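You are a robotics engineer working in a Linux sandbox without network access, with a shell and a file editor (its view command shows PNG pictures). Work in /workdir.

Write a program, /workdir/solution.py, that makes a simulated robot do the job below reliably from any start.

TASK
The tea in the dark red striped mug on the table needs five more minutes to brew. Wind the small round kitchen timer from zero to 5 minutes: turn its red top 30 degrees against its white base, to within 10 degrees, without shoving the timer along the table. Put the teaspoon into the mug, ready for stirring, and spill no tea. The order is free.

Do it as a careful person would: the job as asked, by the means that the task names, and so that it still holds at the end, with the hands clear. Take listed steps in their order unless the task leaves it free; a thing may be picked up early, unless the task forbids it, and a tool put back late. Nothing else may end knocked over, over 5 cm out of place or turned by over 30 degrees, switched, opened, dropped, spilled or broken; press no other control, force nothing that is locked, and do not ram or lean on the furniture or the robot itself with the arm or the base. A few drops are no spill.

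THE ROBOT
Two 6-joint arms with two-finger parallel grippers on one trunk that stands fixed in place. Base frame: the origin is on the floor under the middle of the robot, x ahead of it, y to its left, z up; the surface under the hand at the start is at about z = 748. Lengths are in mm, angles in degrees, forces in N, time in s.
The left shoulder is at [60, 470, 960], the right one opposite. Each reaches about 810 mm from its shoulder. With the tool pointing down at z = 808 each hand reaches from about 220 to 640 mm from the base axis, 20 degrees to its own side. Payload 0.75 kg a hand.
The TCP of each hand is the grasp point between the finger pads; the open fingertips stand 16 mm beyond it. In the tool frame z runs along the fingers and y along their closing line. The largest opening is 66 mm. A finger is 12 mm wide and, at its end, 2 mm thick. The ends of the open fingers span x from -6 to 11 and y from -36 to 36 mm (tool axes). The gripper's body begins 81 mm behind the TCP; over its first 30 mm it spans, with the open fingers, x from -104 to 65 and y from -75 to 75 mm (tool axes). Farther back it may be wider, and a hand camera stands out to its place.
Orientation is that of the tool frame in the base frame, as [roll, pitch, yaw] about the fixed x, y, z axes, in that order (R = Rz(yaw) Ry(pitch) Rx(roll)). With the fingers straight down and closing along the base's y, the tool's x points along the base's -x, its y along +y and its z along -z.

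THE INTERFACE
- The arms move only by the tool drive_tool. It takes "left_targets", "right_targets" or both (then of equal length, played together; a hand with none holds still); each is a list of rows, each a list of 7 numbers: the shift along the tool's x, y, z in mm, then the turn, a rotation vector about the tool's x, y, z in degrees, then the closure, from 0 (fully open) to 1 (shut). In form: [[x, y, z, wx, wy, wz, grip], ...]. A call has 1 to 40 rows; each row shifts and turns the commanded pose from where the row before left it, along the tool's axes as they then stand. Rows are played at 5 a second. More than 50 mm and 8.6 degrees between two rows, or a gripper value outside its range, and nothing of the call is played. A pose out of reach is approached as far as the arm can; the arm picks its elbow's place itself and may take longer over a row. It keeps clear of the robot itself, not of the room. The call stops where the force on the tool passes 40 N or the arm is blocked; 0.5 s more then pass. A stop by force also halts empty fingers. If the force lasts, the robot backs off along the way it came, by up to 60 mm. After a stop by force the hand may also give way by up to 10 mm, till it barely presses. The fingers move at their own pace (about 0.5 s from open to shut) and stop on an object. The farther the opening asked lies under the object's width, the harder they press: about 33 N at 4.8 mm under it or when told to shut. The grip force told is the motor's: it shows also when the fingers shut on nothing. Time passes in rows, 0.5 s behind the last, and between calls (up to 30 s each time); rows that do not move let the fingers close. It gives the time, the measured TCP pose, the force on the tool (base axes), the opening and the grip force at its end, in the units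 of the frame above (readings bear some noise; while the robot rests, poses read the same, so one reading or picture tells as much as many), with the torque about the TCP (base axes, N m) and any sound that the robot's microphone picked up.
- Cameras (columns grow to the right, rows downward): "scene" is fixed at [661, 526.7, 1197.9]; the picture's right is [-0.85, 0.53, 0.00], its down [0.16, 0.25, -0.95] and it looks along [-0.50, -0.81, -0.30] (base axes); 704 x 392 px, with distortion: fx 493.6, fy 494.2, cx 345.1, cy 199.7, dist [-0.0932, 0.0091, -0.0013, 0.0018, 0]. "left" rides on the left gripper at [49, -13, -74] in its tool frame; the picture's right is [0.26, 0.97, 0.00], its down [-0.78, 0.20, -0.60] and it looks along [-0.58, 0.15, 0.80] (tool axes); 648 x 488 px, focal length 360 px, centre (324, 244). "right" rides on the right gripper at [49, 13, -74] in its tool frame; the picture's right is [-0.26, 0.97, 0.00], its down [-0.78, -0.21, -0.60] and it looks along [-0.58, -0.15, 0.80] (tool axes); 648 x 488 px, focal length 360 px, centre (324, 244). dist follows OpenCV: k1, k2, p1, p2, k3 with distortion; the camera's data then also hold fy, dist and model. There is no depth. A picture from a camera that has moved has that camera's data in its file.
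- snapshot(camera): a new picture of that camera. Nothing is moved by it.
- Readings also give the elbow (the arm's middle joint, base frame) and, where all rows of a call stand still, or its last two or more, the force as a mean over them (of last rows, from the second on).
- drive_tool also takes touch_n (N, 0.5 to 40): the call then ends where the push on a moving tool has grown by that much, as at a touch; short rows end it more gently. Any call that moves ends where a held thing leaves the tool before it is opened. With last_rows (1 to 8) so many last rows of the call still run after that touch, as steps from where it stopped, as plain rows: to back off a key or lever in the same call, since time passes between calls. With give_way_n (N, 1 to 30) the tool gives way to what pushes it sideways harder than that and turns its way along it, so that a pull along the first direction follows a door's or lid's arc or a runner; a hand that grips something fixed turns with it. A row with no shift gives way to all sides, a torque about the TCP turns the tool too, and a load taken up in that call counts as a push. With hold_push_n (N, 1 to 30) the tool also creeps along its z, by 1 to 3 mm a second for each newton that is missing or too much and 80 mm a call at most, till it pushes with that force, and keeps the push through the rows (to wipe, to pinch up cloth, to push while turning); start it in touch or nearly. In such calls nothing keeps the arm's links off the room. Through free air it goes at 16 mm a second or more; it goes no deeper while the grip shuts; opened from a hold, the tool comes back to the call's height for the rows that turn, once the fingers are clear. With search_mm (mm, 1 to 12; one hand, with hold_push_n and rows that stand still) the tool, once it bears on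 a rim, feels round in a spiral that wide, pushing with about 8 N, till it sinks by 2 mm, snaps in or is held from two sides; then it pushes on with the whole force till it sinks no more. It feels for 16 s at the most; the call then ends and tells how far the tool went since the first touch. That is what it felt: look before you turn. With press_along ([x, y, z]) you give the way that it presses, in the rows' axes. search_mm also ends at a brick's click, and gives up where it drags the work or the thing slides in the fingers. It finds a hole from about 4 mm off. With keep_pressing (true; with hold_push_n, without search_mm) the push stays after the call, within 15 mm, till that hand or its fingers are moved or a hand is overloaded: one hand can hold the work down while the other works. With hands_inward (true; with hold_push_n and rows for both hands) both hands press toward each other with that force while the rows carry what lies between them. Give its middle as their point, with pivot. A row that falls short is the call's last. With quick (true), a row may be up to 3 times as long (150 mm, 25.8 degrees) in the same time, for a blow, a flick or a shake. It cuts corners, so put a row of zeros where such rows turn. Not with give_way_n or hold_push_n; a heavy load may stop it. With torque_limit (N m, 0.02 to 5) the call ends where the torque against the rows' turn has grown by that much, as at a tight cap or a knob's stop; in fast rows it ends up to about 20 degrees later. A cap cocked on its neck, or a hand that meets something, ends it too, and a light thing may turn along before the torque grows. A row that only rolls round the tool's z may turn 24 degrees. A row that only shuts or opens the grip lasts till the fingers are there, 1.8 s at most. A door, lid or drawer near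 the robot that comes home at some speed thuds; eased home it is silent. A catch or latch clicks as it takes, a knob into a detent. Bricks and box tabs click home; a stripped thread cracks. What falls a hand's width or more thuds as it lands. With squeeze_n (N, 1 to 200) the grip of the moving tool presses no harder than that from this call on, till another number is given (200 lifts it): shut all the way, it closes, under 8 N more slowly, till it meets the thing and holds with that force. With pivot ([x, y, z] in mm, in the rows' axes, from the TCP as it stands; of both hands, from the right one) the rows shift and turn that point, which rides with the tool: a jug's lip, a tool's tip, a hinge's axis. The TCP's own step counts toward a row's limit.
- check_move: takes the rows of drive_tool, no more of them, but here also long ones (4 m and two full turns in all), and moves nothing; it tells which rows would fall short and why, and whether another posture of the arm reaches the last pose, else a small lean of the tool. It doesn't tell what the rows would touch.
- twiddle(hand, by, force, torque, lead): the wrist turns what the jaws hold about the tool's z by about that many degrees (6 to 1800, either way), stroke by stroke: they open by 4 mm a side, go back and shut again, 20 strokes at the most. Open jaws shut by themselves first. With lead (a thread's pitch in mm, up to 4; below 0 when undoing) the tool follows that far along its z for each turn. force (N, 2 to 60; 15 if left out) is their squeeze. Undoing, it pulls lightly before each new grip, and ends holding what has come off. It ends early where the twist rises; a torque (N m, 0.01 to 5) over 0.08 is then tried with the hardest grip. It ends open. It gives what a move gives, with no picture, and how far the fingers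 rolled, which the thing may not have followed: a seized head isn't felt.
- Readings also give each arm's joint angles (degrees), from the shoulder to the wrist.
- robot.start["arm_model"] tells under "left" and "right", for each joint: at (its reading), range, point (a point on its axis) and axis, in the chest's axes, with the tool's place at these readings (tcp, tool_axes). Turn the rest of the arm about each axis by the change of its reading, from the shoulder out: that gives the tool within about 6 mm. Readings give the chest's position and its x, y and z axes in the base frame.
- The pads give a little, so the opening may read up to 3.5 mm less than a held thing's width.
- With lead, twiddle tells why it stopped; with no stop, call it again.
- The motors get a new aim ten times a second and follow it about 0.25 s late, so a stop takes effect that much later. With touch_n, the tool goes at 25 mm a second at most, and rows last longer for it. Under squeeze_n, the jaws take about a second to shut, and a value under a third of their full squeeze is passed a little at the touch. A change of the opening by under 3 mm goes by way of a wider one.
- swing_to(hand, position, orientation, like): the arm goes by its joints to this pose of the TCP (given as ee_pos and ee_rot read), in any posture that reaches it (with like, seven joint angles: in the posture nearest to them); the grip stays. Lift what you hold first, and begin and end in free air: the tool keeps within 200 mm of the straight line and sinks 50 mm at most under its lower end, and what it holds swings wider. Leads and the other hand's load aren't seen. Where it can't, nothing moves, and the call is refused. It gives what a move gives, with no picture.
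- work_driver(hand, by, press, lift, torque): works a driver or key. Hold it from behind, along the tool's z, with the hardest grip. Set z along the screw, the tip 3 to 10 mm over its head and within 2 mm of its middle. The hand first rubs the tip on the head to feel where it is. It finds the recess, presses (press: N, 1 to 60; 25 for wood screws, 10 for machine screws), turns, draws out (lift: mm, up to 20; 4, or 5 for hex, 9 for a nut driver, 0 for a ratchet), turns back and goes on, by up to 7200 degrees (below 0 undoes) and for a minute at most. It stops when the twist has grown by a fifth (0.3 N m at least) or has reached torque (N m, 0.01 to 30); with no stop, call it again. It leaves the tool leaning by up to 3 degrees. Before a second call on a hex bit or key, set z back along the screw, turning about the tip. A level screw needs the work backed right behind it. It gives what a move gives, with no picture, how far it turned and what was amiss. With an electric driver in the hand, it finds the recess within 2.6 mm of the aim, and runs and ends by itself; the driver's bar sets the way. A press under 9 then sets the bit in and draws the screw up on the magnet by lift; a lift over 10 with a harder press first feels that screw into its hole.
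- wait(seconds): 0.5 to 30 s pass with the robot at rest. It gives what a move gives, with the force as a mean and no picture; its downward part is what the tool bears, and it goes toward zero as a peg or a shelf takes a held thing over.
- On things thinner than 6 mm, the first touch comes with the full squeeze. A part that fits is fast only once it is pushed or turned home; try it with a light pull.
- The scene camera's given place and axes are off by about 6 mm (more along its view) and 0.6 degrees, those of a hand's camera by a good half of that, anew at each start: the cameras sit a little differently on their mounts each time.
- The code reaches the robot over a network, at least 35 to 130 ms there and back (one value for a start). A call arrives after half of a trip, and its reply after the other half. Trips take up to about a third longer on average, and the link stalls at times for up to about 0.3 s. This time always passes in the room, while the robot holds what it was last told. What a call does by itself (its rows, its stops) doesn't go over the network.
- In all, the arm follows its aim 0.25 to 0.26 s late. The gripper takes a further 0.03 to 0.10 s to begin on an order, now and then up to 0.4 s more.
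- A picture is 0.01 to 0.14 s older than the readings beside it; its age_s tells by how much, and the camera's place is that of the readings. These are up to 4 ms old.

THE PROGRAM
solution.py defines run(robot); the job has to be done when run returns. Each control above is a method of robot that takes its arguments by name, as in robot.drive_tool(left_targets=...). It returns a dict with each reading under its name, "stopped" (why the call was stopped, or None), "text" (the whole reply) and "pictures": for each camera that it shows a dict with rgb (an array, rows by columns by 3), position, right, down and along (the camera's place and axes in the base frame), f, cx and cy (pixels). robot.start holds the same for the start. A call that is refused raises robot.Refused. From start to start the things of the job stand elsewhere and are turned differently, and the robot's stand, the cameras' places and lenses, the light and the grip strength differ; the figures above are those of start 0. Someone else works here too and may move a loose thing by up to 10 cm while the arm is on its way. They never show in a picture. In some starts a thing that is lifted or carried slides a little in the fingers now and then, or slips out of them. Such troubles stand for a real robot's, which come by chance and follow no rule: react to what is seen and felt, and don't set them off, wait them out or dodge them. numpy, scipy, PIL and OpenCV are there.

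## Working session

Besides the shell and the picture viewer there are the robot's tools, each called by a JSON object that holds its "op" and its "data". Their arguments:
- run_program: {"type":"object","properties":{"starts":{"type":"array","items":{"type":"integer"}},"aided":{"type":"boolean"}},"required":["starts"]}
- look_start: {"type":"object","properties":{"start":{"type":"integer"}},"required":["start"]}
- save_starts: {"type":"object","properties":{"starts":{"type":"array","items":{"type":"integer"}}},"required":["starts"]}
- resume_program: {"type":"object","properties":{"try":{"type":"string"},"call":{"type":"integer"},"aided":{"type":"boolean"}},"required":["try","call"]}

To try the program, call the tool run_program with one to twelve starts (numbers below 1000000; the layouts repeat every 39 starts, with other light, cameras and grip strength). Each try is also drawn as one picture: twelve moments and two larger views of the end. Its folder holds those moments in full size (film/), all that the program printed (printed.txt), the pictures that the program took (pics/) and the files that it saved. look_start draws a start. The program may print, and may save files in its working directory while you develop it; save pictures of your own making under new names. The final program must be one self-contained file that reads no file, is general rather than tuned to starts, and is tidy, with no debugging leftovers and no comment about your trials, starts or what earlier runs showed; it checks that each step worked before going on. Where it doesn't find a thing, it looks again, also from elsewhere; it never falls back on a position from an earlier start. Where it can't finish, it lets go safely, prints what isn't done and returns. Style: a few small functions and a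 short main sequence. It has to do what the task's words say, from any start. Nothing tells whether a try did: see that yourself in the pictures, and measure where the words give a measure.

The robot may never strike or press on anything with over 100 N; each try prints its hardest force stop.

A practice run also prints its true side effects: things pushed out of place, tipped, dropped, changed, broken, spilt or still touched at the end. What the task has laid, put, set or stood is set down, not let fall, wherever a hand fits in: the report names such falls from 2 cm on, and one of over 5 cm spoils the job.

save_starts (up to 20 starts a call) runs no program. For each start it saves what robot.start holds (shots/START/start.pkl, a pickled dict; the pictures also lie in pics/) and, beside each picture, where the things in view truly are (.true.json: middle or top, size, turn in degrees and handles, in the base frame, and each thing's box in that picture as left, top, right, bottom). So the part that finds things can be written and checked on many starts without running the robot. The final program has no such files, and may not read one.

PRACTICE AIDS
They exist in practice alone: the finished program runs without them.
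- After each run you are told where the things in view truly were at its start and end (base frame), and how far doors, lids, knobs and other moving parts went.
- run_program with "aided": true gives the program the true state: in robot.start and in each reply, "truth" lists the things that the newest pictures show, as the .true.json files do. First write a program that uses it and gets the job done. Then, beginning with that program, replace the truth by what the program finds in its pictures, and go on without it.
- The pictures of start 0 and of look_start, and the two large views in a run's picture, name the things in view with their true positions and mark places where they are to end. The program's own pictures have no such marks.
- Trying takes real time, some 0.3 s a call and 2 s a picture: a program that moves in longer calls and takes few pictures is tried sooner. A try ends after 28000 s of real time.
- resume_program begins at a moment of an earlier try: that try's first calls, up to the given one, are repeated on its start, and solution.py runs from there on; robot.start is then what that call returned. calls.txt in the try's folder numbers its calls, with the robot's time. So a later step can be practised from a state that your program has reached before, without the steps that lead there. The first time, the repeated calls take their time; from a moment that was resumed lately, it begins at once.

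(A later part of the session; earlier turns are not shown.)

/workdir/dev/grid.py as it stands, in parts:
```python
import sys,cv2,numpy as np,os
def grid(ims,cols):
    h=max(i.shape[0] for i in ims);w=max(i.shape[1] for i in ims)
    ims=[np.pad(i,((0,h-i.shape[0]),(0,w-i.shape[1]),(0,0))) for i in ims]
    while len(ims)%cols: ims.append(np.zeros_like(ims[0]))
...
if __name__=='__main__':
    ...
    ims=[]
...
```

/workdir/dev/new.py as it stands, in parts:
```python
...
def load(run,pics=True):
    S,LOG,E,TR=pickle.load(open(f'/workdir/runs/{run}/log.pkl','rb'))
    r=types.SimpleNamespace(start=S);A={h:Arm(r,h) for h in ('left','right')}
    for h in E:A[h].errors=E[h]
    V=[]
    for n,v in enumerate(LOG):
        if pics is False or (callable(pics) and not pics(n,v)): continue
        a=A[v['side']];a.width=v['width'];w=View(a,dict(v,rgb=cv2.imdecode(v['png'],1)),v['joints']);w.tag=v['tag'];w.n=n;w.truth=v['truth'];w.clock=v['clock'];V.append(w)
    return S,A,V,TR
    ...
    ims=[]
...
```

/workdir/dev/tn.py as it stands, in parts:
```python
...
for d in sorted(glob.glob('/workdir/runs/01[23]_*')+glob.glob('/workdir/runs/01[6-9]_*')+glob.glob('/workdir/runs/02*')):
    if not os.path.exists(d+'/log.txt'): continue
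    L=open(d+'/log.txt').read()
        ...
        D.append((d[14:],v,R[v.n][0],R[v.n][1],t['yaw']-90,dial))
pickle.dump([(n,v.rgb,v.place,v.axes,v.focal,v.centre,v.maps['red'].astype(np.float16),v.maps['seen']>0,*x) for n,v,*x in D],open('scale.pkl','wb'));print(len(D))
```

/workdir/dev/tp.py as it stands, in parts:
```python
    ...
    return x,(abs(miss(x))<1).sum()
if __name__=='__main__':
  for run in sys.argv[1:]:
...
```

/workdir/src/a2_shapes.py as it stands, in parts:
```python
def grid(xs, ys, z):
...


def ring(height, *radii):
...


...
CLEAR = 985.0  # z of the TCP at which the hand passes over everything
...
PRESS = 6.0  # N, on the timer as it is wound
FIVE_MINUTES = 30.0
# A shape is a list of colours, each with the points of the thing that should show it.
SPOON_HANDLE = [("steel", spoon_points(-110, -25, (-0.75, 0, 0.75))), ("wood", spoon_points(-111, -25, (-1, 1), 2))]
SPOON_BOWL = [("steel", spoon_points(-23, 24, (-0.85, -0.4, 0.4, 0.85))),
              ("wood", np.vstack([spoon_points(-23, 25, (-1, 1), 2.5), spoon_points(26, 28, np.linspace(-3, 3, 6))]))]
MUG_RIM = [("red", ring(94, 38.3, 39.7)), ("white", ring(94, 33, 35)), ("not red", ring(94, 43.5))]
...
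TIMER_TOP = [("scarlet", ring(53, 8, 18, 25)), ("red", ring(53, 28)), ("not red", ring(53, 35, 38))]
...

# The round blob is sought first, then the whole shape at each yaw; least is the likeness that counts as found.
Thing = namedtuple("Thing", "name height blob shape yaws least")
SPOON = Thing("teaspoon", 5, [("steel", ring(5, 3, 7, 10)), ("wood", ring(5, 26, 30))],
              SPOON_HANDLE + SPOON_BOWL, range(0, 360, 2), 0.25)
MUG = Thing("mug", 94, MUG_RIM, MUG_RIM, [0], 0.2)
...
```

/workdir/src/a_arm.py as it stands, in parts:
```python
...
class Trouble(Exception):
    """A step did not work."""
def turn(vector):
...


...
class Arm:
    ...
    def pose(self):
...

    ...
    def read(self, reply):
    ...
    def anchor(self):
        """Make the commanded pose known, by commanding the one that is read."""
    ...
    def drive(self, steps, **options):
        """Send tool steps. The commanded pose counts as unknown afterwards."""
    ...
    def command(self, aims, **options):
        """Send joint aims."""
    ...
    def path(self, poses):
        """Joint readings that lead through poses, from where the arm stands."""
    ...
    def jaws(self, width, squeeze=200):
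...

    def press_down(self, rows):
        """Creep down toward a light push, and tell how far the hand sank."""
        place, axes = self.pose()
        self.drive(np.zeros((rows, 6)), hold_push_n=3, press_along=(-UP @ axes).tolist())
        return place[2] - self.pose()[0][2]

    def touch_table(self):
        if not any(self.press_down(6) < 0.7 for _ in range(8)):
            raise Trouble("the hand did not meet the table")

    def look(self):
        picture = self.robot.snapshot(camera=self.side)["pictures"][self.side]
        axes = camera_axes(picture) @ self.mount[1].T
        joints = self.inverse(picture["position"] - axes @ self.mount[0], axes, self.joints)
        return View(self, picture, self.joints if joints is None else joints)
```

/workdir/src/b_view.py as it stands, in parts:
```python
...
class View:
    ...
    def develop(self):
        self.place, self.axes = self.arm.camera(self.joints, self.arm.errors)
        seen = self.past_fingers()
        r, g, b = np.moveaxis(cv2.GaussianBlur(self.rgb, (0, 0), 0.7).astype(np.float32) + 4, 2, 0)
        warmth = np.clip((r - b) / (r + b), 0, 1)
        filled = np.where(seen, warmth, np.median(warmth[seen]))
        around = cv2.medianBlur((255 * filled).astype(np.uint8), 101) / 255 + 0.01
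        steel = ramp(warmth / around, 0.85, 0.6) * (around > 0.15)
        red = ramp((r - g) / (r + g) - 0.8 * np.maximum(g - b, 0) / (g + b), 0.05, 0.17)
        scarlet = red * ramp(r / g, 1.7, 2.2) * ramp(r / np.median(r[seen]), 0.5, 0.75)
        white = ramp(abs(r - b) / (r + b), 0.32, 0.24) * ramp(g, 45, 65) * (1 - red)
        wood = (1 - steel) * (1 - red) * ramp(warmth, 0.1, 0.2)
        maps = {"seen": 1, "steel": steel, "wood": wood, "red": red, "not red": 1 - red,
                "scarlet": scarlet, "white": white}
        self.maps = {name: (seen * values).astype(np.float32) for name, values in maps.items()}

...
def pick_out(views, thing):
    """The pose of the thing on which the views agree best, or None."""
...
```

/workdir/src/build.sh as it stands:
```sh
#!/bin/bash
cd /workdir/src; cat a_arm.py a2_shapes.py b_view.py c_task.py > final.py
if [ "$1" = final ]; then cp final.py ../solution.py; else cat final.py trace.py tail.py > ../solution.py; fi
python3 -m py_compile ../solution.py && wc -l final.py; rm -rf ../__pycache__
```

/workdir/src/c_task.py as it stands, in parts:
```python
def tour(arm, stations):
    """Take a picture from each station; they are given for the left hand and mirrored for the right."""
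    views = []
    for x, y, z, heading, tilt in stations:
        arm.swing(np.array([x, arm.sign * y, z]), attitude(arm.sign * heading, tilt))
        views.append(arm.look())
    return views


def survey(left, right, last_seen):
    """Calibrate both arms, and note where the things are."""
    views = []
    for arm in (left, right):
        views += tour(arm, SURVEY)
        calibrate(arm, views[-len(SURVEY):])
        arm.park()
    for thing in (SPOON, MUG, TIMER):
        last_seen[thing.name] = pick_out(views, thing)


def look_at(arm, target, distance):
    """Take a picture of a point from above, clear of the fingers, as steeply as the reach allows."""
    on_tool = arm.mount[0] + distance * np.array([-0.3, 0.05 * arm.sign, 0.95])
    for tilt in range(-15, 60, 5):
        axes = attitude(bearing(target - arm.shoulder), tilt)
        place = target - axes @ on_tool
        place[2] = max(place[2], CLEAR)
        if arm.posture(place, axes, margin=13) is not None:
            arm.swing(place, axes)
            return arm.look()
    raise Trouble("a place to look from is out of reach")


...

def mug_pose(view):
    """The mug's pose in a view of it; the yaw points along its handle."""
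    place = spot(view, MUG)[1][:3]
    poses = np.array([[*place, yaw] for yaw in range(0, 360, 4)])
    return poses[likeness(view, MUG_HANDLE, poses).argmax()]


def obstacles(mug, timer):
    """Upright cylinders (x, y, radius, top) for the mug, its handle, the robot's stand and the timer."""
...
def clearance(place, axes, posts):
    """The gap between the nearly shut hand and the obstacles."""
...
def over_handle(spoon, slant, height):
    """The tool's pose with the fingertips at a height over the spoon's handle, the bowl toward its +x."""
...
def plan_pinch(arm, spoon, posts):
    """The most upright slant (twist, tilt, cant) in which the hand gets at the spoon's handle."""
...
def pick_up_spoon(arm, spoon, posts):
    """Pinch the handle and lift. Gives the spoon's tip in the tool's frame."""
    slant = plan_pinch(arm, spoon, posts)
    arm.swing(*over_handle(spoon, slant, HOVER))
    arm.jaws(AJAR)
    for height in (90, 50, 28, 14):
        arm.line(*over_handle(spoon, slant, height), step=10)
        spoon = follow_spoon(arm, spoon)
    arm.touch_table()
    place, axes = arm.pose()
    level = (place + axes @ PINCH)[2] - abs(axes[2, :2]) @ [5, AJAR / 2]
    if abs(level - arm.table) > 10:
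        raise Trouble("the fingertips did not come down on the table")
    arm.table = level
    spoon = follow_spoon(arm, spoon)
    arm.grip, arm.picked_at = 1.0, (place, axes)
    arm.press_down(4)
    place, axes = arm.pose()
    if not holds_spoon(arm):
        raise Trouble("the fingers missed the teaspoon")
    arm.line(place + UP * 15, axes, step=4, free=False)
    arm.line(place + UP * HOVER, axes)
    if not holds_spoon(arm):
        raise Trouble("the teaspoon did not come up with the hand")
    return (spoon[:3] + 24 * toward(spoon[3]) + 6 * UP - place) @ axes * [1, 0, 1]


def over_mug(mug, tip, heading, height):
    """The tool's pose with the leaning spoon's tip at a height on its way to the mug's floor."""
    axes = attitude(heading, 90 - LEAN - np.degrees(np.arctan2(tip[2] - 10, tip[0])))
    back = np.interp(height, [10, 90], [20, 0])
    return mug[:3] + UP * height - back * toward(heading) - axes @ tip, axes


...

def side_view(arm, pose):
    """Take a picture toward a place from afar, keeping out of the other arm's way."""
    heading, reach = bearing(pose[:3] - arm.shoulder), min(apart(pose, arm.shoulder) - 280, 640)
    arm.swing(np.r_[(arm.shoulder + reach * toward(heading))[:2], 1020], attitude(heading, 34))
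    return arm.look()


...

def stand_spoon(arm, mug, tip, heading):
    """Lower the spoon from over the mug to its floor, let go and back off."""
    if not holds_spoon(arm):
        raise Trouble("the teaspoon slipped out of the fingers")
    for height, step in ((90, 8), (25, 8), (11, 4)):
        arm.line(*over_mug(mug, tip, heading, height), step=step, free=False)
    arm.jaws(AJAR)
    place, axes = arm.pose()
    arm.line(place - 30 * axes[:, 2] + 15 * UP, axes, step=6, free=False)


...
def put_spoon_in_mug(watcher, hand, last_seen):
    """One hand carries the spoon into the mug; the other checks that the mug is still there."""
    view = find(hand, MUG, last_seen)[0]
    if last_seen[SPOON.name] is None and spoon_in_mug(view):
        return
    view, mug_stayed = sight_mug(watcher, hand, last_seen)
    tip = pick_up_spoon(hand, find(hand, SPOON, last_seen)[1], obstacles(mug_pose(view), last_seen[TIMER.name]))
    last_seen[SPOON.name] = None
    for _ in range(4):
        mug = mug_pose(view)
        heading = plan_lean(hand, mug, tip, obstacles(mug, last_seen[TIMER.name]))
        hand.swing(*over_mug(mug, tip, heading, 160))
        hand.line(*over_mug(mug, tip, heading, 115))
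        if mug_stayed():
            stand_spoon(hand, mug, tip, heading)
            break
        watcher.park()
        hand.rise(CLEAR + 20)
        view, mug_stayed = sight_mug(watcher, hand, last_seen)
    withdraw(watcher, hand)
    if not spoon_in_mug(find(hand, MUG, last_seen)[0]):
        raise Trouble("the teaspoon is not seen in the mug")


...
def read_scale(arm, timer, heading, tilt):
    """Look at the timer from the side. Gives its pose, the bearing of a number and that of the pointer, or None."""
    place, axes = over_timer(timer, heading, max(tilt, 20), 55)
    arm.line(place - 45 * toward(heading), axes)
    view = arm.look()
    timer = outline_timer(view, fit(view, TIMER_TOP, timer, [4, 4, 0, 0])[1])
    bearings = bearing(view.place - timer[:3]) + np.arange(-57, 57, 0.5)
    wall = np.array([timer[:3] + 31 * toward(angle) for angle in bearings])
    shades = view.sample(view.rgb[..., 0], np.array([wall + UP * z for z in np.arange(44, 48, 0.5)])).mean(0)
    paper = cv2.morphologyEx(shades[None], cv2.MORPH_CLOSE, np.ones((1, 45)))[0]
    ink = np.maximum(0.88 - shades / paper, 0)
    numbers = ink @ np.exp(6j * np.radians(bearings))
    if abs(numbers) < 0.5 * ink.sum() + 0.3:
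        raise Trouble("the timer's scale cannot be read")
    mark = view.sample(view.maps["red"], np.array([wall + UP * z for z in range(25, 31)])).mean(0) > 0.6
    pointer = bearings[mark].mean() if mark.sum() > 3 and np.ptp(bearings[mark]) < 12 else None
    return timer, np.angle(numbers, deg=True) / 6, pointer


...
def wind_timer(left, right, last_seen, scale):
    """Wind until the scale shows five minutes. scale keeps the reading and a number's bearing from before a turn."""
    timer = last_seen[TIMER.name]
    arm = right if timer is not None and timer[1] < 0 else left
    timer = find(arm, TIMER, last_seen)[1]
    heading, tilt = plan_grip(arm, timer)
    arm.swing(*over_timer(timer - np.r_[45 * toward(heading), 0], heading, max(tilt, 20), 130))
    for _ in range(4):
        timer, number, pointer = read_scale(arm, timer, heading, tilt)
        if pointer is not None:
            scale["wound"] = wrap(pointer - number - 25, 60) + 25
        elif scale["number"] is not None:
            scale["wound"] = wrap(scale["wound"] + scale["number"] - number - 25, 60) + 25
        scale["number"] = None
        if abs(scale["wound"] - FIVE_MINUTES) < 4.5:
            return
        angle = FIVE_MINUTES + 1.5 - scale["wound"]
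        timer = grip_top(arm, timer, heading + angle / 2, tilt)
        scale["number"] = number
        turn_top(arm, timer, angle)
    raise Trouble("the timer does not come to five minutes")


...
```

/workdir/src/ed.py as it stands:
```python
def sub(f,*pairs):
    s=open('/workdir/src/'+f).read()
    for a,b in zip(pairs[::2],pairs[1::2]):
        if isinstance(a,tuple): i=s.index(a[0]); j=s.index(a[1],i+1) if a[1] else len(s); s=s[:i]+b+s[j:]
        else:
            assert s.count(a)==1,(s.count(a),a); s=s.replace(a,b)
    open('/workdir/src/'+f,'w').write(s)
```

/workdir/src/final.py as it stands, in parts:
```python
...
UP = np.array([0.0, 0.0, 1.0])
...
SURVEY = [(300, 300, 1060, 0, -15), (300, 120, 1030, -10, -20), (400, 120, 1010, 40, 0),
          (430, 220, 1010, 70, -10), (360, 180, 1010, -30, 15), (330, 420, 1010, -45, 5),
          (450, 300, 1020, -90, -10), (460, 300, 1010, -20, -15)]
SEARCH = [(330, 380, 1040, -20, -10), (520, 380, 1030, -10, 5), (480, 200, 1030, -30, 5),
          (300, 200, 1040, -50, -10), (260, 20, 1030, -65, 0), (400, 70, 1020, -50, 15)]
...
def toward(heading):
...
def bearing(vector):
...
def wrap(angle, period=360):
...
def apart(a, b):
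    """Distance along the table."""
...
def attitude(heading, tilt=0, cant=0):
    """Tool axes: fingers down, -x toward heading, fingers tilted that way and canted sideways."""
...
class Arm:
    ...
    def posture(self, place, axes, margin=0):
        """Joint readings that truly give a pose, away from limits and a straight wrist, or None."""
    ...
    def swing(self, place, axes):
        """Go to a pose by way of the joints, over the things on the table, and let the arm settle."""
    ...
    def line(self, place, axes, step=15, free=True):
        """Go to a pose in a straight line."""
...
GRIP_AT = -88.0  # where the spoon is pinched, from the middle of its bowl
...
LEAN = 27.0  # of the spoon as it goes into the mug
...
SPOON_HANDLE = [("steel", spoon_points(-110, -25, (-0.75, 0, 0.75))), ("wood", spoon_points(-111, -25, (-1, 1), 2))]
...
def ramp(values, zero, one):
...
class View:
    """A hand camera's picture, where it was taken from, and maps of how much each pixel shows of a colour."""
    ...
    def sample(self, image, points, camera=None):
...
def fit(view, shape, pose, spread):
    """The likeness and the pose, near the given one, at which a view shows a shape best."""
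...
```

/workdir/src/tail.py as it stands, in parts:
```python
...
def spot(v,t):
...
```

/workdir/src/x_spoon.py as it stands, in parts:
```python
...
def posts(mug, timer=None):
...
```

```bash
cd /workdir/dev; cat > tn2.py <<'E'
from new import *
D=[]
for n,rgb,place,axes,focal,centre,red,seen,timer,num,ptr,dial in pickle.load(open('scale.pkl','rb')):
    v=View.__new__(View);v.rgb,v.place,v.axes,v.focal,v.centre,v.maps=rgb,place,axes,focal,centre,{'red':red.astype(np.float32),'seen':seen.astype(np.float32)}
    D.append((n,v,timer,num,ptr,dial['now']))
if __name__=='__main__':
  ims=[]
  for n,v,timer,num,ptr,dial in D:
    b0=bearing(v.place-timer[:3]);B=b0+np.arange(-70,70,.45)
    wall=np.array([timer[:3]+31*toward(a) for a in B])
    im=v.sample(v.rgb,np.array([wall+UP*z for z in np.arange(52,33,-.3)]))[...,::-1].copy()
    for k in range(6):
        u=int((wrap(ptr-dial+60*k-b0)+70)/.45);cv2.line(im,(u,0),(u,6),(0,255,0),1)
    cv2.putText(im,f'{n[1:3]}_{n[-2:]} {wrap(num-ptr+dial,60):.1f}',(2,9),0,.35,(255,255,255),1);ims.append(im)
  cv2.imwrite('g.png',G(ims,4))
E
python3 tn2.py
```

```text
(no output)
```

View /workdir/dev/g.png

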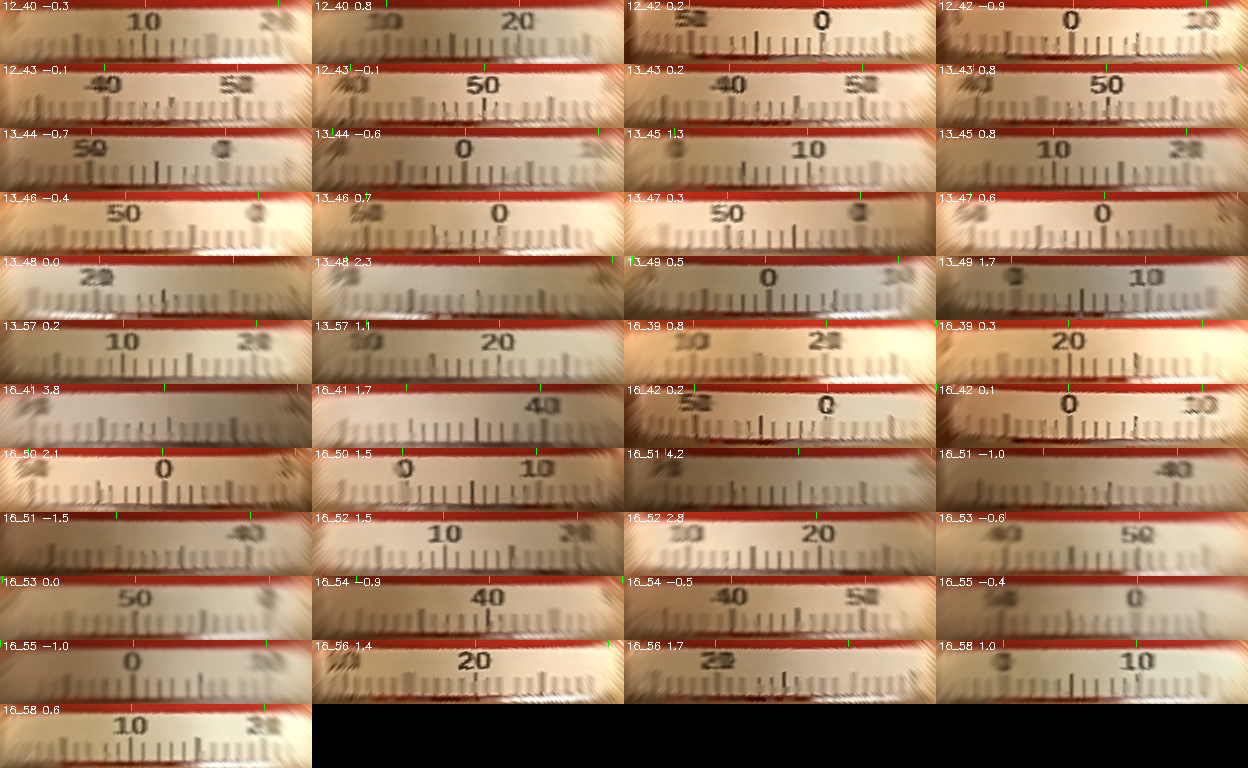

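```bash
cd /workdir/dev; cat > tn3.py <<'E'
from tn2 import *
def rd(view,timer,W=68,zs=(38,42.1),p=1,k=25):
    off=np.arange(-W,W,.5);bearings=bearing(view.place-timer[:3])+off
    wall=np.array([timer[:3]+31*toward(a) for a in bearings])
    def ink(lo,hi,k,least):
        shades=view.sample(view.rgb[...,0],np.array([wall+UP*z for z in np.arange(lo,hi,.5)])).mean(0)
        paper=cv2.morphologyEx(shades[None],cv2.MORPH_CLOSE,np.ones((1,k)))[0]
        return np.maximum(least-shades/paper,0)
    a=ink(44,48,45,.9);N=a@np.exp(6j*np.radians(bearings))
    b=ink(*zs,k,1)*np.cos(off/W*np.pi/2)**p;T=b@np.exp(12j*np.radians(bearings))
    n=np.angle(N,deg=True)/6
    return n,n+wrap(np.angle(T,deg=True)/12-n,30),abs(N),abs(N)/a.sum(),abs(T)/b.sum()
for kw in [{},dict(zs=(40,42.1)),dict(zs=(39,42.6)),dict(zs=(39,42.6),p=2),dict(zs=(39,42.6),k=45),dict(zs=(39,42.6),k=45,W=72),dict(zs=(39,42.6),k=45,W=64)]:
    R=np.array([rd(v,t,**kw)+(ptr-dial,) for n,v,t,_,ptr,dial in D]);e=wrap(R[:,:2]-R[:,5:],60)
    print(kw,'num',e[:,0].std().round(2),abs(e[:,0]).max().round(1),'tick',e[:,1].mean().round(2),e[:,1].std().round(2),np.sort(abs(e[:,1]))[-3:],'min',(100*R[:,2:5].min(0)).round(),np.sort(R[:,2])[:5])
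E
python3 tn3.py; cd /workdir; cat > solution.py <<'E'
import numpy as np
def run(robot):
    w=1-28/66;P=dict(hold_push_n=3,press_along=[-.07,0,1]);ramp=list(np.linspace(w,1,8)[1:])+[1];out={}
    for name,kw,gs,up in [('ramp',P,ramp,0),('upramp',{},ramp,4),('upplain',{},[1]*2,4),('plain',P,[1]*4,0)]*10:
        z=0
        if up: z=robot.drive_tool(right_targets=[[.07*up,0,-up,0,0,0,w],[0]*6+[w],[0]*6+[w]])['right_ee_pos'][2]
        r=robot.drive_tool(right_targets=[[0]*6+[g] for g in gs],**kw)
        out.setdefault(name,[]).append((bool(r['stopped']),r['right_width'],r['right_wrist_force'][2],r['right_ee_pos'][2]))
        r=robot.drive_tool(right_targets=[[0]*6+[w]]);out.setdefault('open'+name,[]).append((bool(r['stopped']),0,0,0))
        r=robot.drive_tool(right_targets=[[0]*6+[w]]*10,**P)
    for k,v in out.items(): v=np.array(v);print(k,v[:,0].sum(),v[:,1:].mean(0).round(2),v[:,1:].std(0).round(2))
E
```

```text
{} num 0.88 2.7 tick 0.03 0.89 [1.6 1.6 1.7] min [413.  67.  19.] [4.1 4.6 4.9 5.  5.1]
{'zs': (40, 42.1)} num 0.88 2.7 tick -0.01 0.77 [1.4 1.4 1.5] min [413.  67.  26.] [4.1 4.6 4.9 5.  5.1]
{'zs': (39, 42.6)} num 0.88 2.7 tick 0.03 0.83 [1.6 1.6 1.6] min [413.  67.  24.] [4.1 4.6 4.9 5.  5.1]
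{'zs': (39, 42.6), 'p': 2} num 0.88 2.7 tick -0.0 0.86 [1.7 1.7 1.7] min [413.  67.  22.] [4.1 4.6 4.9 5.  5.1]
{'zs': (39, 42.6), 'k': 45} num 0.88 2.7 tick 0.06 0.86 [1.6 1.7 1.7] min [413.  67.  20.] [4.1 4.6 4.9 5.  5.1]
{'zs': (39, 42.6), 'k': 45, 'W': 72} num 0.85 2.6 tick 0.1 0.85 [1.6 1.6 1.7] min [403.  35.  21.] [4.  4.4 4.6 4.9 5. ]
{'zs': (39, 42.6), 'k': 45, 'W': 64} num 0.89 2.7 tick 0.07 0.88 [1.7 1.7 1.9] min [427.  90.  20.] [4.3 4.5 4.8 4.8 4.9]
```

{"op": "resume_program", "data": {"try": "016_start52", "call": 63, "aided": true}}

```text
start 52: the program ran to its end; ended at 371 s after 140 calls; force stops 1, the hardest at 40 N; side effects: none; picture: runs/018_start52/film.png
truly, at the start (base frame, mm): dial middle [497.0, -41.0, 796.0], turned to 0.0 degrees (shut 0.0, open 355.0); teaspoon middle [326.0, -171.0, 752.0], turned 128.0 degrees; red mug middle [433.0, -323.0, 796.0], turned 34.0 degrees; lid middle [300.0, 246.0, 941.0], turned -90.0 degrees; orange juice bottle middle [300.0, 246.0, 847.0], turned -90.0 degrees
truly, at the end (base frame, mm): dial middle [497.0, -41.0, 796.0], turned to 0.0 degrees (shut 0.0, open 355.0); teaspoon middle [322.0, -166.0, 752.0], turned 126.0 degrees; red mug middle [433.0, -323.0, 796.0], turned 34.0 degrees; kitchen timer middle [497.0, -41.0, 765.0], turned -123.0 degrees; lid middle [300.0, 246.0, 941.0], turned -90.0 degrees; orange juice bottle middle [300.0, 246.0, 847.0], turned -90.0 degrees; satsuma middle [672.0, -340.0, 783.0], turned -8.0 degrees; fruit bowl middle [720.0, -340.0, 772.0], turned 90.0 degrees; apple middle [744.0, -302.0, 788.0], turned 33.0 degrees; apple middle [738.0, -378.0, 788.0], turned 86.0 degrees
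truly, parts that move: dial turns from 0 (shut) to 355 (open) degrees: 0 at the start, 0 to 0 on the way, 0 at the end
ramp 0.0 [  9.16   9.04 762.67] [0.22 1.47 0.12]
openramp 1 [0. 0. 0.] [0. 0. 0.]
upramp 0.0 [  9.13   4.4  762.64] [0.21 1.9  0.09]
openupramp 0 [0. 0. 0.] [0. 0. 0.]
upplain 0.0 [  9.2    2.48 762.69] [0.19 1.52 0.19]
openupplain 0 [0. 0. 0.] [0. 0. 0.]
plain 0.0 [  9.22  11.04 762.7 ] [0.27 1.94 0.09]
openplain 0 [0. 0. 0.] [0. 0. 0.]
```

```bash
cd /workdir/src; python3 - <<'E'
from ed import sub
sub('a_arm.py',('    def press_down','    def look('),'''    def touch_table(self):
        """Creep down until the hand sinks no more, then ease off the push."""
        for _ in range(8):
            place, axes = self.pose()
            self.drive(np.zeros((6, 6)), hold_push_n=3, press_along=(-UP @ axes).tolist())
            if place[2] - self.pose()[0][2] < 0.7:
                self.anchor()
                return self.command([self.aim + self.leads.mean(0) / 2] * 2)
        raise Trouble("the hand did not meet the table")

''')
sub('c_task.py','''    arm.grip, arm.picked_at = 1.0, (place, axes)
    arm.press_down(4)
    place, axes = arm.pose()
''','''    arm.picked_at = place, axes
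    arm.jaws(0)
''','np.arange(-57, 57, 0.5)','np.arange(-64, 64, 0.5)','0.88 - shades','0.9 - shades','0.5 * ink.sum() + 0.3','0.4 * ink.sum() + 0.5',
'''        if abs(scale["wound"] - FIVE_MINUTES) < 4.5:
            return
        angle = FIVE_MINUTES + 1.5 - scale["wound"]
''','''        angle = FIVE_MINUTES + RUN_DOWN - scale["wound"]
        if abs(angle) < 5:
            return
''')
sub('a2_shapes.py','FIVE_MINUTES = 30.0\n','FIVE_MINUTES = 30.0\nRUN_DOWN = 2.0  # how far the timer runs back while the hands withdraw\n')
E
./build.sh; cd ../dev; cat > t4.py <<'E'
from new import *
import re
W=[]
for d in sorted(glob.glob('/workdir/runs/'+sys.argv[1]+'_*')):
    R={int(n):np.array(p.split(),float) for n,s,p in re.findall(r'spot (\d+) teaspoon (\S+) \[(.*)\]',open(d+'/log.txt').read()) if float(s)<.43}
    if not R: continue
    for v in load(os.path.basename(d),lambda n,v:n in R)[2]: v.p=R[v.n];v.n=d[-2:]+':%d %.2f'%(v.n,spot(v,SPOON)[0]);W.append(v)
ims=[]
for v in W:
    P=grid(np.arange(-125,40,.5),np.arange(-22,22,.5),4)@turn(UP*v.p[3]).T+v.p[:3]
    a=v.sample(v.rgb,P)[...,::-1].copy();b=(255*np.dstack([v.sample(v.maps[k],P) for k in('steel','wood','red')])).astype(np.uint8)
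    cv2.putText(a,v.n,(2,12),0,.45,(0,255,255),1);ims.append(np.vstack([a,b]))
cv2.imwrite('g.png',G(ims,3))
E
python3 t4.py '01[36]'
```

```text
790 final.py
```

View /workdir/dev/g.png

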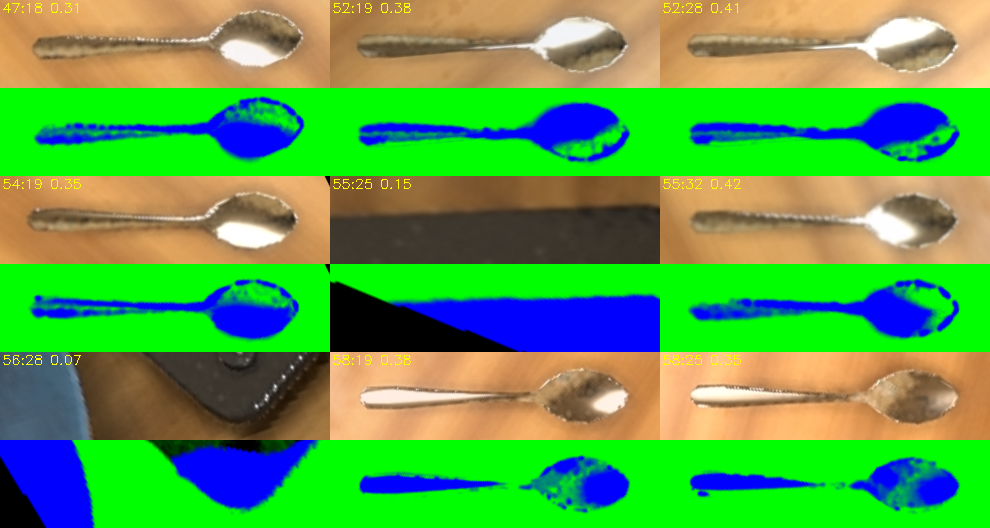

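```bash
cd /workdir/dev; nproc; cat > t5.py <<'E'
from new import *
import re
from multiprocessing import Pool
cv2.setNumThreads(1)
VAR=[None,('b',-.1,-.3),('b',-.12,-.22),('g',-.04,-.12),('m',-.07,-.2),('m',-.08,-.16),('m',-.1,-.24)]
def redo(v,k):
    seen=v.maps['seen']>0
    r,g,b=np.moveaxis(cv2.GaussianBlur(v.rgb,(0,0),.7).astype(np.float32)+4,2,0)
    w=np.log(r/dict(b=b,g=g,m=np.sqrt(b*g))[k[0]])
    f=np.where(seen,w,np.median(w[seen]));ar=cv2.medianBlur(np.clip(160*f,0,255).astype(np.uint8),101)/160
    sc=dict(b=1,g=.4,m=.7)[k[0]]
    steel=ramp(w-ar,*k[1:])*(ar>.3*sc)
    v.maps['steel']=(steel*seen).astype(np.float32);v.maps['wood']=((1-steel)*v.maps['not red']*ramp(w,.2*sc,.4*sc)).astype(np.float32)
def f(d):
    L=open(d+'/log.txt').read()
    H={int(n):np.array(p.split(),float) for n,s,p in re.findall(r'spot (\d+) teaspoon (\S+) \[(.*)\]',L) if float(s)>.25}
    F={int(n):np.array(p.split(),float) for p,n in re.findall(r'follow_spoon.*-> \[(.*)\] #\d+ v(\d+)',L)}
    S,A,V,TR=load(os.path.basename(d),lambda n,v:n in H or n in F or 8<=n<16);out=[]
    if not H: return out
    for v in V:
        for i,k in enumerate(VAR):
            if k: redo(v,k)
            if v.n in F:
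                p=F[v.n];s,q=fit(v,SPOON_HANDLE,p,[2,2,0,.5]);g=lambda p:p[:3]+GRIP_AT*toward(p[3]);out.append((0,i,s,(g(q)-g(p))@toward(p[3]+90)))
            else:
                s,q=spot(v,SPOON);p=H.get(v.n,H[min(H)]);out.append((1 if v.n in H else 2 if apart(p,q)<20 and abs(wrap(p[3]-q[3]))<10 else 3,i,s,apart(p,q)))
    return out
with Pool(4) as p: R=np.array(sum(p.map(f,sorted(glob.glob('/workdir/runs/01[36]_*'))),[]))
np.set_printoptions(precision=2)
for i,k in enumerate(VAR):
    g=lambda t:R[(R[:,0]==t)&(R[:,1]==i),2:]
    print(k,'foll',np.percentile(g(0)[:,0],[0,5,50]),np.percentile(abs(g(0)[:,1]),[50,100]),'high',np.percentile(g(1)[:,0],[0,10,50]),g(1)[:,1].max().round(1),'surv',len(g(2)),np.percentile(g(2)[:,0],[10,50]),'false',np.sort(g(3)[:,0])[-4:])
E
OMP_NUM_THREADS=1 python3 t5.py
```

```text
2
None foll [0.52 0.6  0.76] [0.05 1.05] high [0.31 0.37 0.52] 0.4 surv 82 [0.23 0.47] false [0.21 0.24 0.24 0.29]
('b', -0.1, -0.3) foll [0.54 0.6  0.75] [0.08 1.41] high [0.33 0.37 0.54] 5.6 surv 81 [0.21 0.47] false [0.24 0.24 0.24 0.3 ]
('b', -0.12, -0.22) foll [0.54 0.66 0.83] [0.12 2.05] high [0.41 0.45 0.61] 5.6 surv 81 [0.27 0.56] false [0.26 0.27 0.3  0.31]
('g', -0.04, -0.12) foll [0.58 0.68 0.84] [0.12 1.84] high [0.43 0.47 0.62] 3.6 surv 83 [0.27 0.54] false [0.24 0.25 0.28 0.28]
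('m', -0.07, -0.2) foll [0.56 0.65 0.79] [0.1  1.98] high [0.41 0.45 0.58] 3.8 surv 81 [0.24 0.5 ] false [0.24 0.25 0.25 0.3 ]
('m', -0.08, -0.16) foll [0.58 0.7  0.84] [0.14 2.  ] high [0.47 0.52 0.65] 4.0 surv 80 [0.31 0.56] false [0.25 0.26 0.3  0.32]
('m', -0.1, -0.24) foll [0.48 0.54 0.7 ] [0.12 1.48] high [0.29 0.31 0.44] 3.7 surv 80 [0.17 0.42] false [0.18 0.21 0.25 0.27]
```

```bash
cd /workdir/src; python3 - <<'E'
from ed import sub
sub('b_view.py',('        warmth = np.clip','        red = ramp'),'''        warmth = np.log(r / np.sqrt(g * b))
        filled = np.where(seen, warmth, np.median(warmth[seen]))
        around = cv2.medianBlur(np.clip(160 * filled, 0, 255).astype(np.uint8), 101) / 160
        steel = ramp(around - warmth, 0.08, 0.16) * (around > 0.21)
''','ramp(warmth, 0.1, 0.2)','ramp(warmth, 0.14, 0.28)')
sub('a2_shapes.py','range(0, 360, 2), 0.25)','range(0, 360, 2), 0.3)')
E
./build.sh; cd ../dev; cat > t6.py <<'E'
from new import *
import re
from multiprocessing import Pool
cv2.setNumThreads(1)
def f(d):
    L=open(d+'/log.txt').read()
    H={int(n):np.array(p.split(),float) for n,s,p in re.findall(r'spot (\d+) teaspoon (\S+) \[(.*)\]',L) if float(s)>.25}
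    S,A,V,TR=load(os.path.basename(d),lambda n,v:n==min(H) or n<16);out=[];p=H[min(H)]
    for v in V:
        s,q=spot(v,SPOON)
        if s>.24 and not(apart(p,q)<35 and abs(wrap(p[3]-q[3]))<10):
            P=grid(np.arange(-125,40,.5),np.arange(-25,25,.5),4)@turn(UP*q[3]).T+q[:3]
            a=v.sample(v.rgb,P)[...,::-1].copy();cv2.putText(a,f'{d[-2:]} {v.n} {s:.2f}',(2,12),0,.45,(0,255,255),1);out.append(a)
    r,g,b=np.median(v.sample(v.rgb,(ring(0,35,45)+p[:3])[None])[0],0)+4
    return out,np.log(r/np.sqrt(g*b))
with Pool(2) as p: R=p.map(f,sorted(glob.glob('/workdir/runs/01[36]_*')))
cv2.imwrite('g.png',G(sum([r[0] for r in R],[]),3));print(sorted(round(float(r[1]),2) for r in R))
E
OMP_NUM_THREADS=1 python3 t6.py
```

```text
790 final.py
[0.45, 0.46, 0.46, 0.47, 0.47, 0.48, 0.5, 0.5, 0.51, 0.53, 0.54, 0.54, 0.55, 0.55, 0.58, 0.6, 0.61, 0.65, 0.65]
```

View /workdir/dev/g.png

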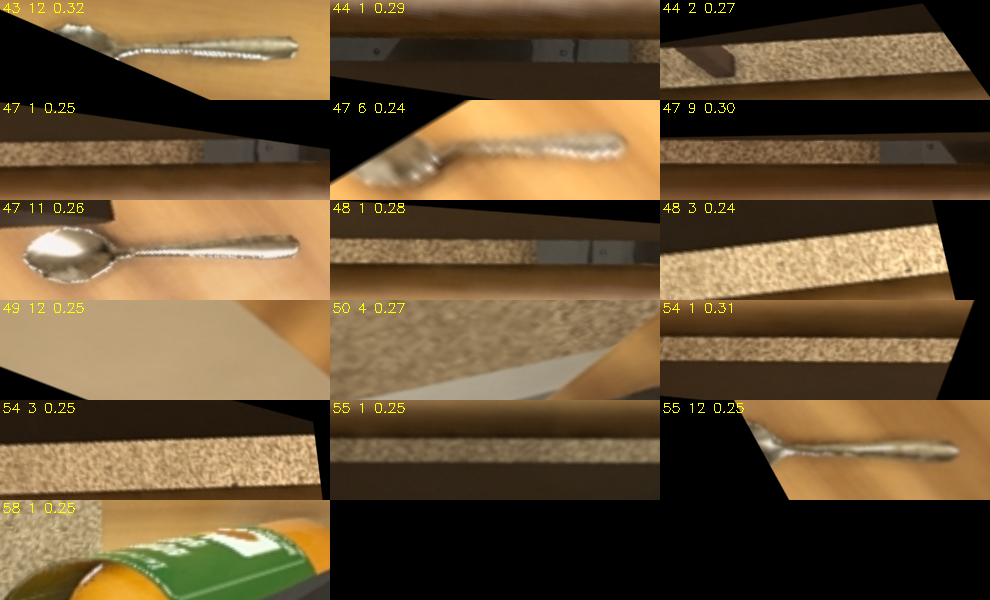

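```bash
cd /workdir/src; python3 - <<'E'
from ed import sub
sub('a2_shapes.py','range(0, 360, 2), 0.3)','range(0, 360, 2), 0.34)')
sub('b_view.py','[:5]]:','[:7]]:')
sub('c_task.py',('def tour','def survey'),'''def tour(arm, stations, aside=0):
    """Take a picture from each station; they are given for the left hand and mirrored for the right."""
    views = []
    for x, y, z, heading, tilt in stations:
        arm.swing(np.array([x, arm.sign * y, z]), attitude(arm.sign * heading + aside, tilt))
        views.append(arm.look())
    return views


''',('def look_at','def mug_pose'),'''def look_at(arm, thing, pose, aside):
    """Take a picture of a thing from above, clear of the fingers, as steeply as the reach allows."""
    target = pose[:3] + UP * thing.height + thing.middle * toward(pose[3])
    on_tool = arm.mount[0] + (320 - thing.height) * np.array([-0.3, 0.05 * arm.sign, 0.95])
    for tilt in range(-15, 60, 5):
        axes = attitude(bearing(target - arm.shoulder) + aside, tilt)
        place = target - axes @ on_tool
        place[2] = max(place[2], CLEAR)
        if arm.posture(place, axes, margin=13) is not None:
            arm.swing(place, axes)
            return arm.look()
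    return None


def find(arm, thing, last_seen):
    """A fresh, centred view of a thing and its pose. If it is not where it was last seen, the table is searched."""
    for stations, aside in ((None, 0), (SEARCH, 0), (SEARCH, 45), (SEARCH, -45)):
        pose = pick_out(tour(arm, stations, aside), thing) if stations else last_seen[thing.name]
        for _ in range(3):
            view = None if pose is None else look_at(arm, thing, pose, aside)
            if view is None:
                break
            expected, pose = pose, pick_out([view], thing)
            if pose is not None and apart(pose, expected) < 35:
                last_seen[thing.name] = pose
                return view, pose
    raise Trouble(f"the {thing.name} was not found")


''')
sub('a2_shapes.py',('# The round blob','\n\n\n') if False else ('# The round blob',''),'''# A thing's round blob is sought first, at its height; then its whole shape, at each yaw.
# Its middle lies that far along its x; least is the likeness from which it counts as found.
Thing = namedtuple("Thing", "name blob height shape yaws middle least")
SPOON = Thing("teaspoon", [("steel", ring(5, 3, 7, 10)), ("wood", ring(5, 26, 30))], 5,
              SPOON_HANDLE + SPOON_BOWL, range(0, 360, 2), -43, 0.34)
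MUG = Thing("mug", MUG_RIM, 94, MUG_RIM, [0], 0, 0.2)
TIMER = Thing("timer", TIMER_TOP, 53, TIMER_TOP, [0], 0, 0.6)


''')
E
./build.sh; cd ../dev; cat > t7.py <<'E'
from new import *
rng=np.random.default_rng(1)
S,A,V,TR=load('016_start52',False);l,r=A['left'],A['right']
for a in (l,r): a.swing=lambda p,x,a=a:(_ for _ in ()).throw(Trouble('oor')) if a.posture(p,x) is None else None; a.look=lambda:1
def errs():
    for a in(l,r): a.errors=np.r_[0,rng.normal(0,.4,2),rng.uniform(-6,6,3),np.zeros(6)]
def ok(f,*x):
    try: return f(*x) is not None
    except Trouble: return False
bad=set()
for k in range(25):
    errs()
    for a in(l,r):
        for st,asd in [(SURVEY,0),(SEARCH,0),(SEARCH,45),(SEARCH,-45),([(300,470,1080,0,0)],0)]:
            for s in st:
                if not ok(tour,a,[s],asd): bad.add((a.side,s,asd))
print(bad)
def pos(lo,hi,mv):
    p=rng.uniform(lo,hi);return np.r_[p+mv*toward(rng.uniform(0,360))[:2],750,rng.uniform(0,360)]
for mv in(0,100):
  B={'spoon':[],'mug':[],'timer':[]}
  for k in range(120):
    errs();s,m,t=pos([255,-345],[570,-75],mv),pos([410,-380],[605,35],mv),pos([280,-50],[565,230],mv)
    if s[0]>230:
        s[:3]+=43*toward(s[3])
        if not(ok(look_at,r,SPOON,s,0) and ok(plan_pinch,r,s,obstacles(np.array([900,0,750,0]),None))):B['spoon'].append(s)
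    if not(ok(look_at,r,MUG,m,0) and ok(side_view,l,m) and ok(plan_lean,r,m,np.array([116,0,rng.uniform(0,30)]),obstacles(m,None))):B['mug'].append(m)
    a=r if t[1]<0 else l
    if t[0]>230 and not(ok(look_at,a,TIMER,t,0) and ok(plan_grip,a,t)):B['timer'].append(t)
  print(mv,{k:[tuple(map(int,x[[0,1,3]])) for x in v] for k,v in B.items()})
E
time python3 t7.py
```

```text
794 final.py
set()
0 {'spoon': [], 'mug': [(591, -17, 285), (590, -23, 14), (601, 0, 11), (567, 15, 151), (540, 17, 294)], 'timer': []}
100 {'spoon': [(461, 10, 197), (603, -104, 193), (613, -210, 201), (689, -149, 317)], 'mug': [(532, 100, 358), (483, 112, 29), (562, 62, 40), (469, 107, 162), (693, -144, 113), (683, -43, 322), (547, 77, 82), (482, 122, 346), (539, 74, 116), (550, 117, 121)], 'timer': [(642, 3, 346), (655, -2, 356), (601, -5, 334), (625, -75, 100)]}
real	0m54.818s
user	0m54.917s
sys	0m0.048s
```

```bash
cd /workdir/dev; sed -i '/^bad=set/,$d' t7.py; cat > t8.py <<'E'
from t7 import *
for a in(l,r):a.errors=np.zeros(12)
for R in range(660,801,20):
    m=np.r_[(r.shoulder+R*toward(42))[:2],750,0];out=[]
    for e in(-5,0,5):
        r.errors[4]=e
        out.append(('L' if ok(look_at,r,MUG,m,0) else '-')+('S' if ok(side_view,l,m) else '-')+''.join('P' if ok(plan_lean,r,m,np.array([116,0,z]),obstacles(m,None)) else '-' for z in(-15,10,35))+('l' if ok(look_at,r,TIMER,m,0) else '-')+('g' if ok(plan_grip,r,m) else '-')+('s' if ok(look_at,r,SPOON,m+[0,0,0,132],0) else '-'))
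    print(R,m[:2],out)
E
python3 t8.py
```

```text
660 [550.5 -28.4] ['LSPPPlgs', 'LSPPPlgs', 'LSPPPlgs']
680 [565.3 -15. ] ['LSPPPlgs', 'LSPPPlgs', 'LSPP-lgs']
700 [580.2  -1.6] ['LSPP-l-s', 'LSPP-l-s', 'LSPP-l-s']
720 [595.1  11.8] ['LSP--l-s', 'LSP--l-s', 'LSP--l-s']
740 [609.9  25.2] ['LS---l-s', 'LS---l-s', 'LS---l-s']
760 [624.8  38.5] ['LS---l-s', 'LS---l-s', 'LS---l-s']
780 [639.7  51.9] ['LS---l-s', 'LS---l-s', 'LS---l-s']
800 [654.5  65.3] ['LS---l-s', 'LS---l-s', 'LS---l-s']
```

```bash
cd /workdir/src; python3 - <<'E'
from ed import sub
sub('c_task.py',('def over_mug','def side_view'),'''def over_mug(mug, tip, slant, height):
    """The tool's pose with the leaning spoon's tip at a height on its way to the mug's floor."""
    heading, lean = slant
    axes = attitude(heading, 90 - lean - np.degrees(np.arctan2(tip[2] - 10, tip[0])))
    back = np.interp(height, [10, 90], [20, 0])
    return mug[:3] + UP * height - back * toward(heading) - axes @ tip, axes


def plan_lean(arm, mug, tip, posts):
    """The slant (heading, lean) in which the spoon goes in: clear of things, and with the hand out of the watcher's way."""
    choices = []
    for heading, lean in itertools.product(range(-80, 141, 10), (LEAN, LEAN - 7, LEAN - 14)):
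        poses = [over_mug(mug, tip, (heading, lean), height) for height in (10, 150)]
        postures = [arm.posture(*pose, margin=5) for pose in poses]
        if all(joints is not None for joints in postures):
            to_rim, to_others = clearance(*poses[0], posts[:1]), clearance(*poses[0], posts[1:])
            shortfalls = np.maximum(0, [10 - to_rim, 25 - to_others, 40 - min(joints[4] for joints in postures)])
            choices.append((abs(heading - 60) / 4 + 2 * (LEAN - lean) + shortfalls @ [8, 3, 1], (heading, lean)))
    if not choices:
        raise Trouble("the mug is out of reach")
    return min(choices)[1]


''','def stand_spoon(arm, mug, tip, heading)','def stand_spoon(arm, mug, tip, slant)','over_mug(mug, tip, heading, height), step','over_mug(mug, tip, slant, height), step',
'heading = plan_lean','slant = plan_lean','tip, heading, 160','tip, slant, 150','tip, heading, 115','tip, slant, 115','stand_spoon(hand, mug, tip, heading)','stand_spoon(hand, mug, tip, slant)')
E
./build.sh; cd ../dev; cat > t9.py <<'E'
from t7 import *
from multiprocessing import Pool
LAY=np.array([[319,13,487,-168,428,-288],[314,33,497,-180,490,-355],[456,-23,352,-337,493,-196],[556,70,329,-145,534,-261],[420,114,433,-174,587,-173],[394,98,388,-147,519,-191],[387,82,558,-82,551,-313],[359,156,337,-102,545,-197],[513,-20,327,-288,499,-327],[400,0,263,-186,507,-347],[300,172,374,-131,540,-27],[399,-43,286,-218,504,-157],[496,118,557,-163,538,-363],[497,-41,326,-171,433,-323],[326,9,386,-249,539,-130],[382,122,394,-174,529,-86],[444,26,390,-104,490,-290],[338,130,378,-229,523,-5],[528,223,486,-92,545,16],[356,46,359,-304,581,-212]],float)
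def one(k):
    rng=np.random.default_rng(k);r.errors=np.r_[0,rng.normal(0,.4,2),rng.uniform(-5,5,3),np.zeros(6)]
    t,s0,m=(LAY[k%20]+rng.normal(0,15,6)).reshape(3,2);m=np.r_[m,750,rng.uniform(0,360)];m[:3]-=18*toward(m[3]);t=np.r_[t,750,0];P=obstacles(m,t);mv=rng.random()<.35
    for _ in range(999):
        s=np.r_[s0+(mv*rng.uniform(50,100)+_/10)*toward(rng.uniform(0,360))[:2],750,rng.uniform(0,360)];s[:3]+=43*toward(s[3])
        pts=s[:3]+np.outer(np.linspace(-111,24,12),toward(s[3]))
        if (apart(pts[:,None],P)-P[:,2]).min()>22 and pts[:,0].min()>215 and pts[:,1].min()>-440:break
    try:sl=plan_pinch(r,s,P)
    except Trouble: return mv,'nopinch',s,m
    p,ax=over_handle(s,sl,0);tip=(s[:3]+24*toward(s[3])+6*UP-p)@ax*[1,0,1];g=clearance(p,ax,P)
    try:le=plan_lean(r,m,tip,P)
    except Trouble: return mv,'nolean',s,m
    q=over_mug(m,tip,le,11)
    return mv,(*sl,round(g),*le,round(clearance(*q,P[:1])),round(clearance(*q,P[1:]))),s,m
with Pool(2) as p:R=p.map(one,range(300))
for mv,x,s,m in R:
    if isinstance(x,str) or x[3]<4 or min(x[6:])<6 or abs(x[1])>12: print(int(mv),x,s[[0,1,3]].astype(int),m[[0,1,3]].astype(int))
X=np.array([x for _,x,_,_ in R if not isinstance(x,str)]);print([dict(zip(*map(np.ndarray.tolist,np.unique(X[:,i],return_counts=True)))) for i in(0,1,2,5)])
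E
time OMP_NUM_THREADS=1 python3 t9.py
```

```text
796 final.py
1 nopinch [ 633 -201  282] [ 562 -294  306]
0 (0, 12, 0, 78, 70, 27.0, 3, 11) [ 523 -207  198] [ 539 -367  195]
0 (0, 24, 0, 12, 60, 20.0, -8, 21) [ 447 -114  201] [542  -5  97]
1 nopinch [554  57 120] [ 575 -305  190]
0 (0, 20, 0, 119, 80, 20.0, -4, 20) [ 534 -174  202] [ 555 -386  125]
1 nopinch [ 595 -126  224] [ 533 -332   98]
0 (0, 16, 0, 99, 60, 20.0, -1, 21) [ 538 -205  245] [ 529 -386   72]
0 (0, 16, 0, 59, -20, 20.0, -1, 21) [ 516 -170  183] [ 562 -342  295]
1 (0, 24, -4, 6, 120, 13.0, -8, 26) [ 425 -168  129] [ 447 -299  169]
1 (0, -16, 0, 14, 80, 27.0, 10, 36) [ 437 -272  146] [ 471 -198  286]
0 (0, 24, 0, 91, 0, 20.0, -8, 21) [ 500 -112  224] [ 552 -315  342]
0 nopinch [524 -74 180] [ 556 -297  207]
0 (0, 24, 0, 94, 70, 20.0, -8, 21) [ 558 -194  245] [ 558 -369  108]
[{-12.0: 3, 0.0: 293}, {-16.0: 1, -12.0: 4, -8.0: 2, -4.0: 262, 0.0: 11, 4.0: 4, 8.0: 4, 12.0: 1, 16.0: 2, 20.0: 1, 24.0: 4}, {-8.0: 7, -4.0: 4, 0.0: 270, 4.0: 6, 8.0: 8, 12.0: 1}, {13.0: 7, 20.0: 286, 27.0: 3}]
real	0m54.297s
user	1m44.325s
sys	0m0.187s
```

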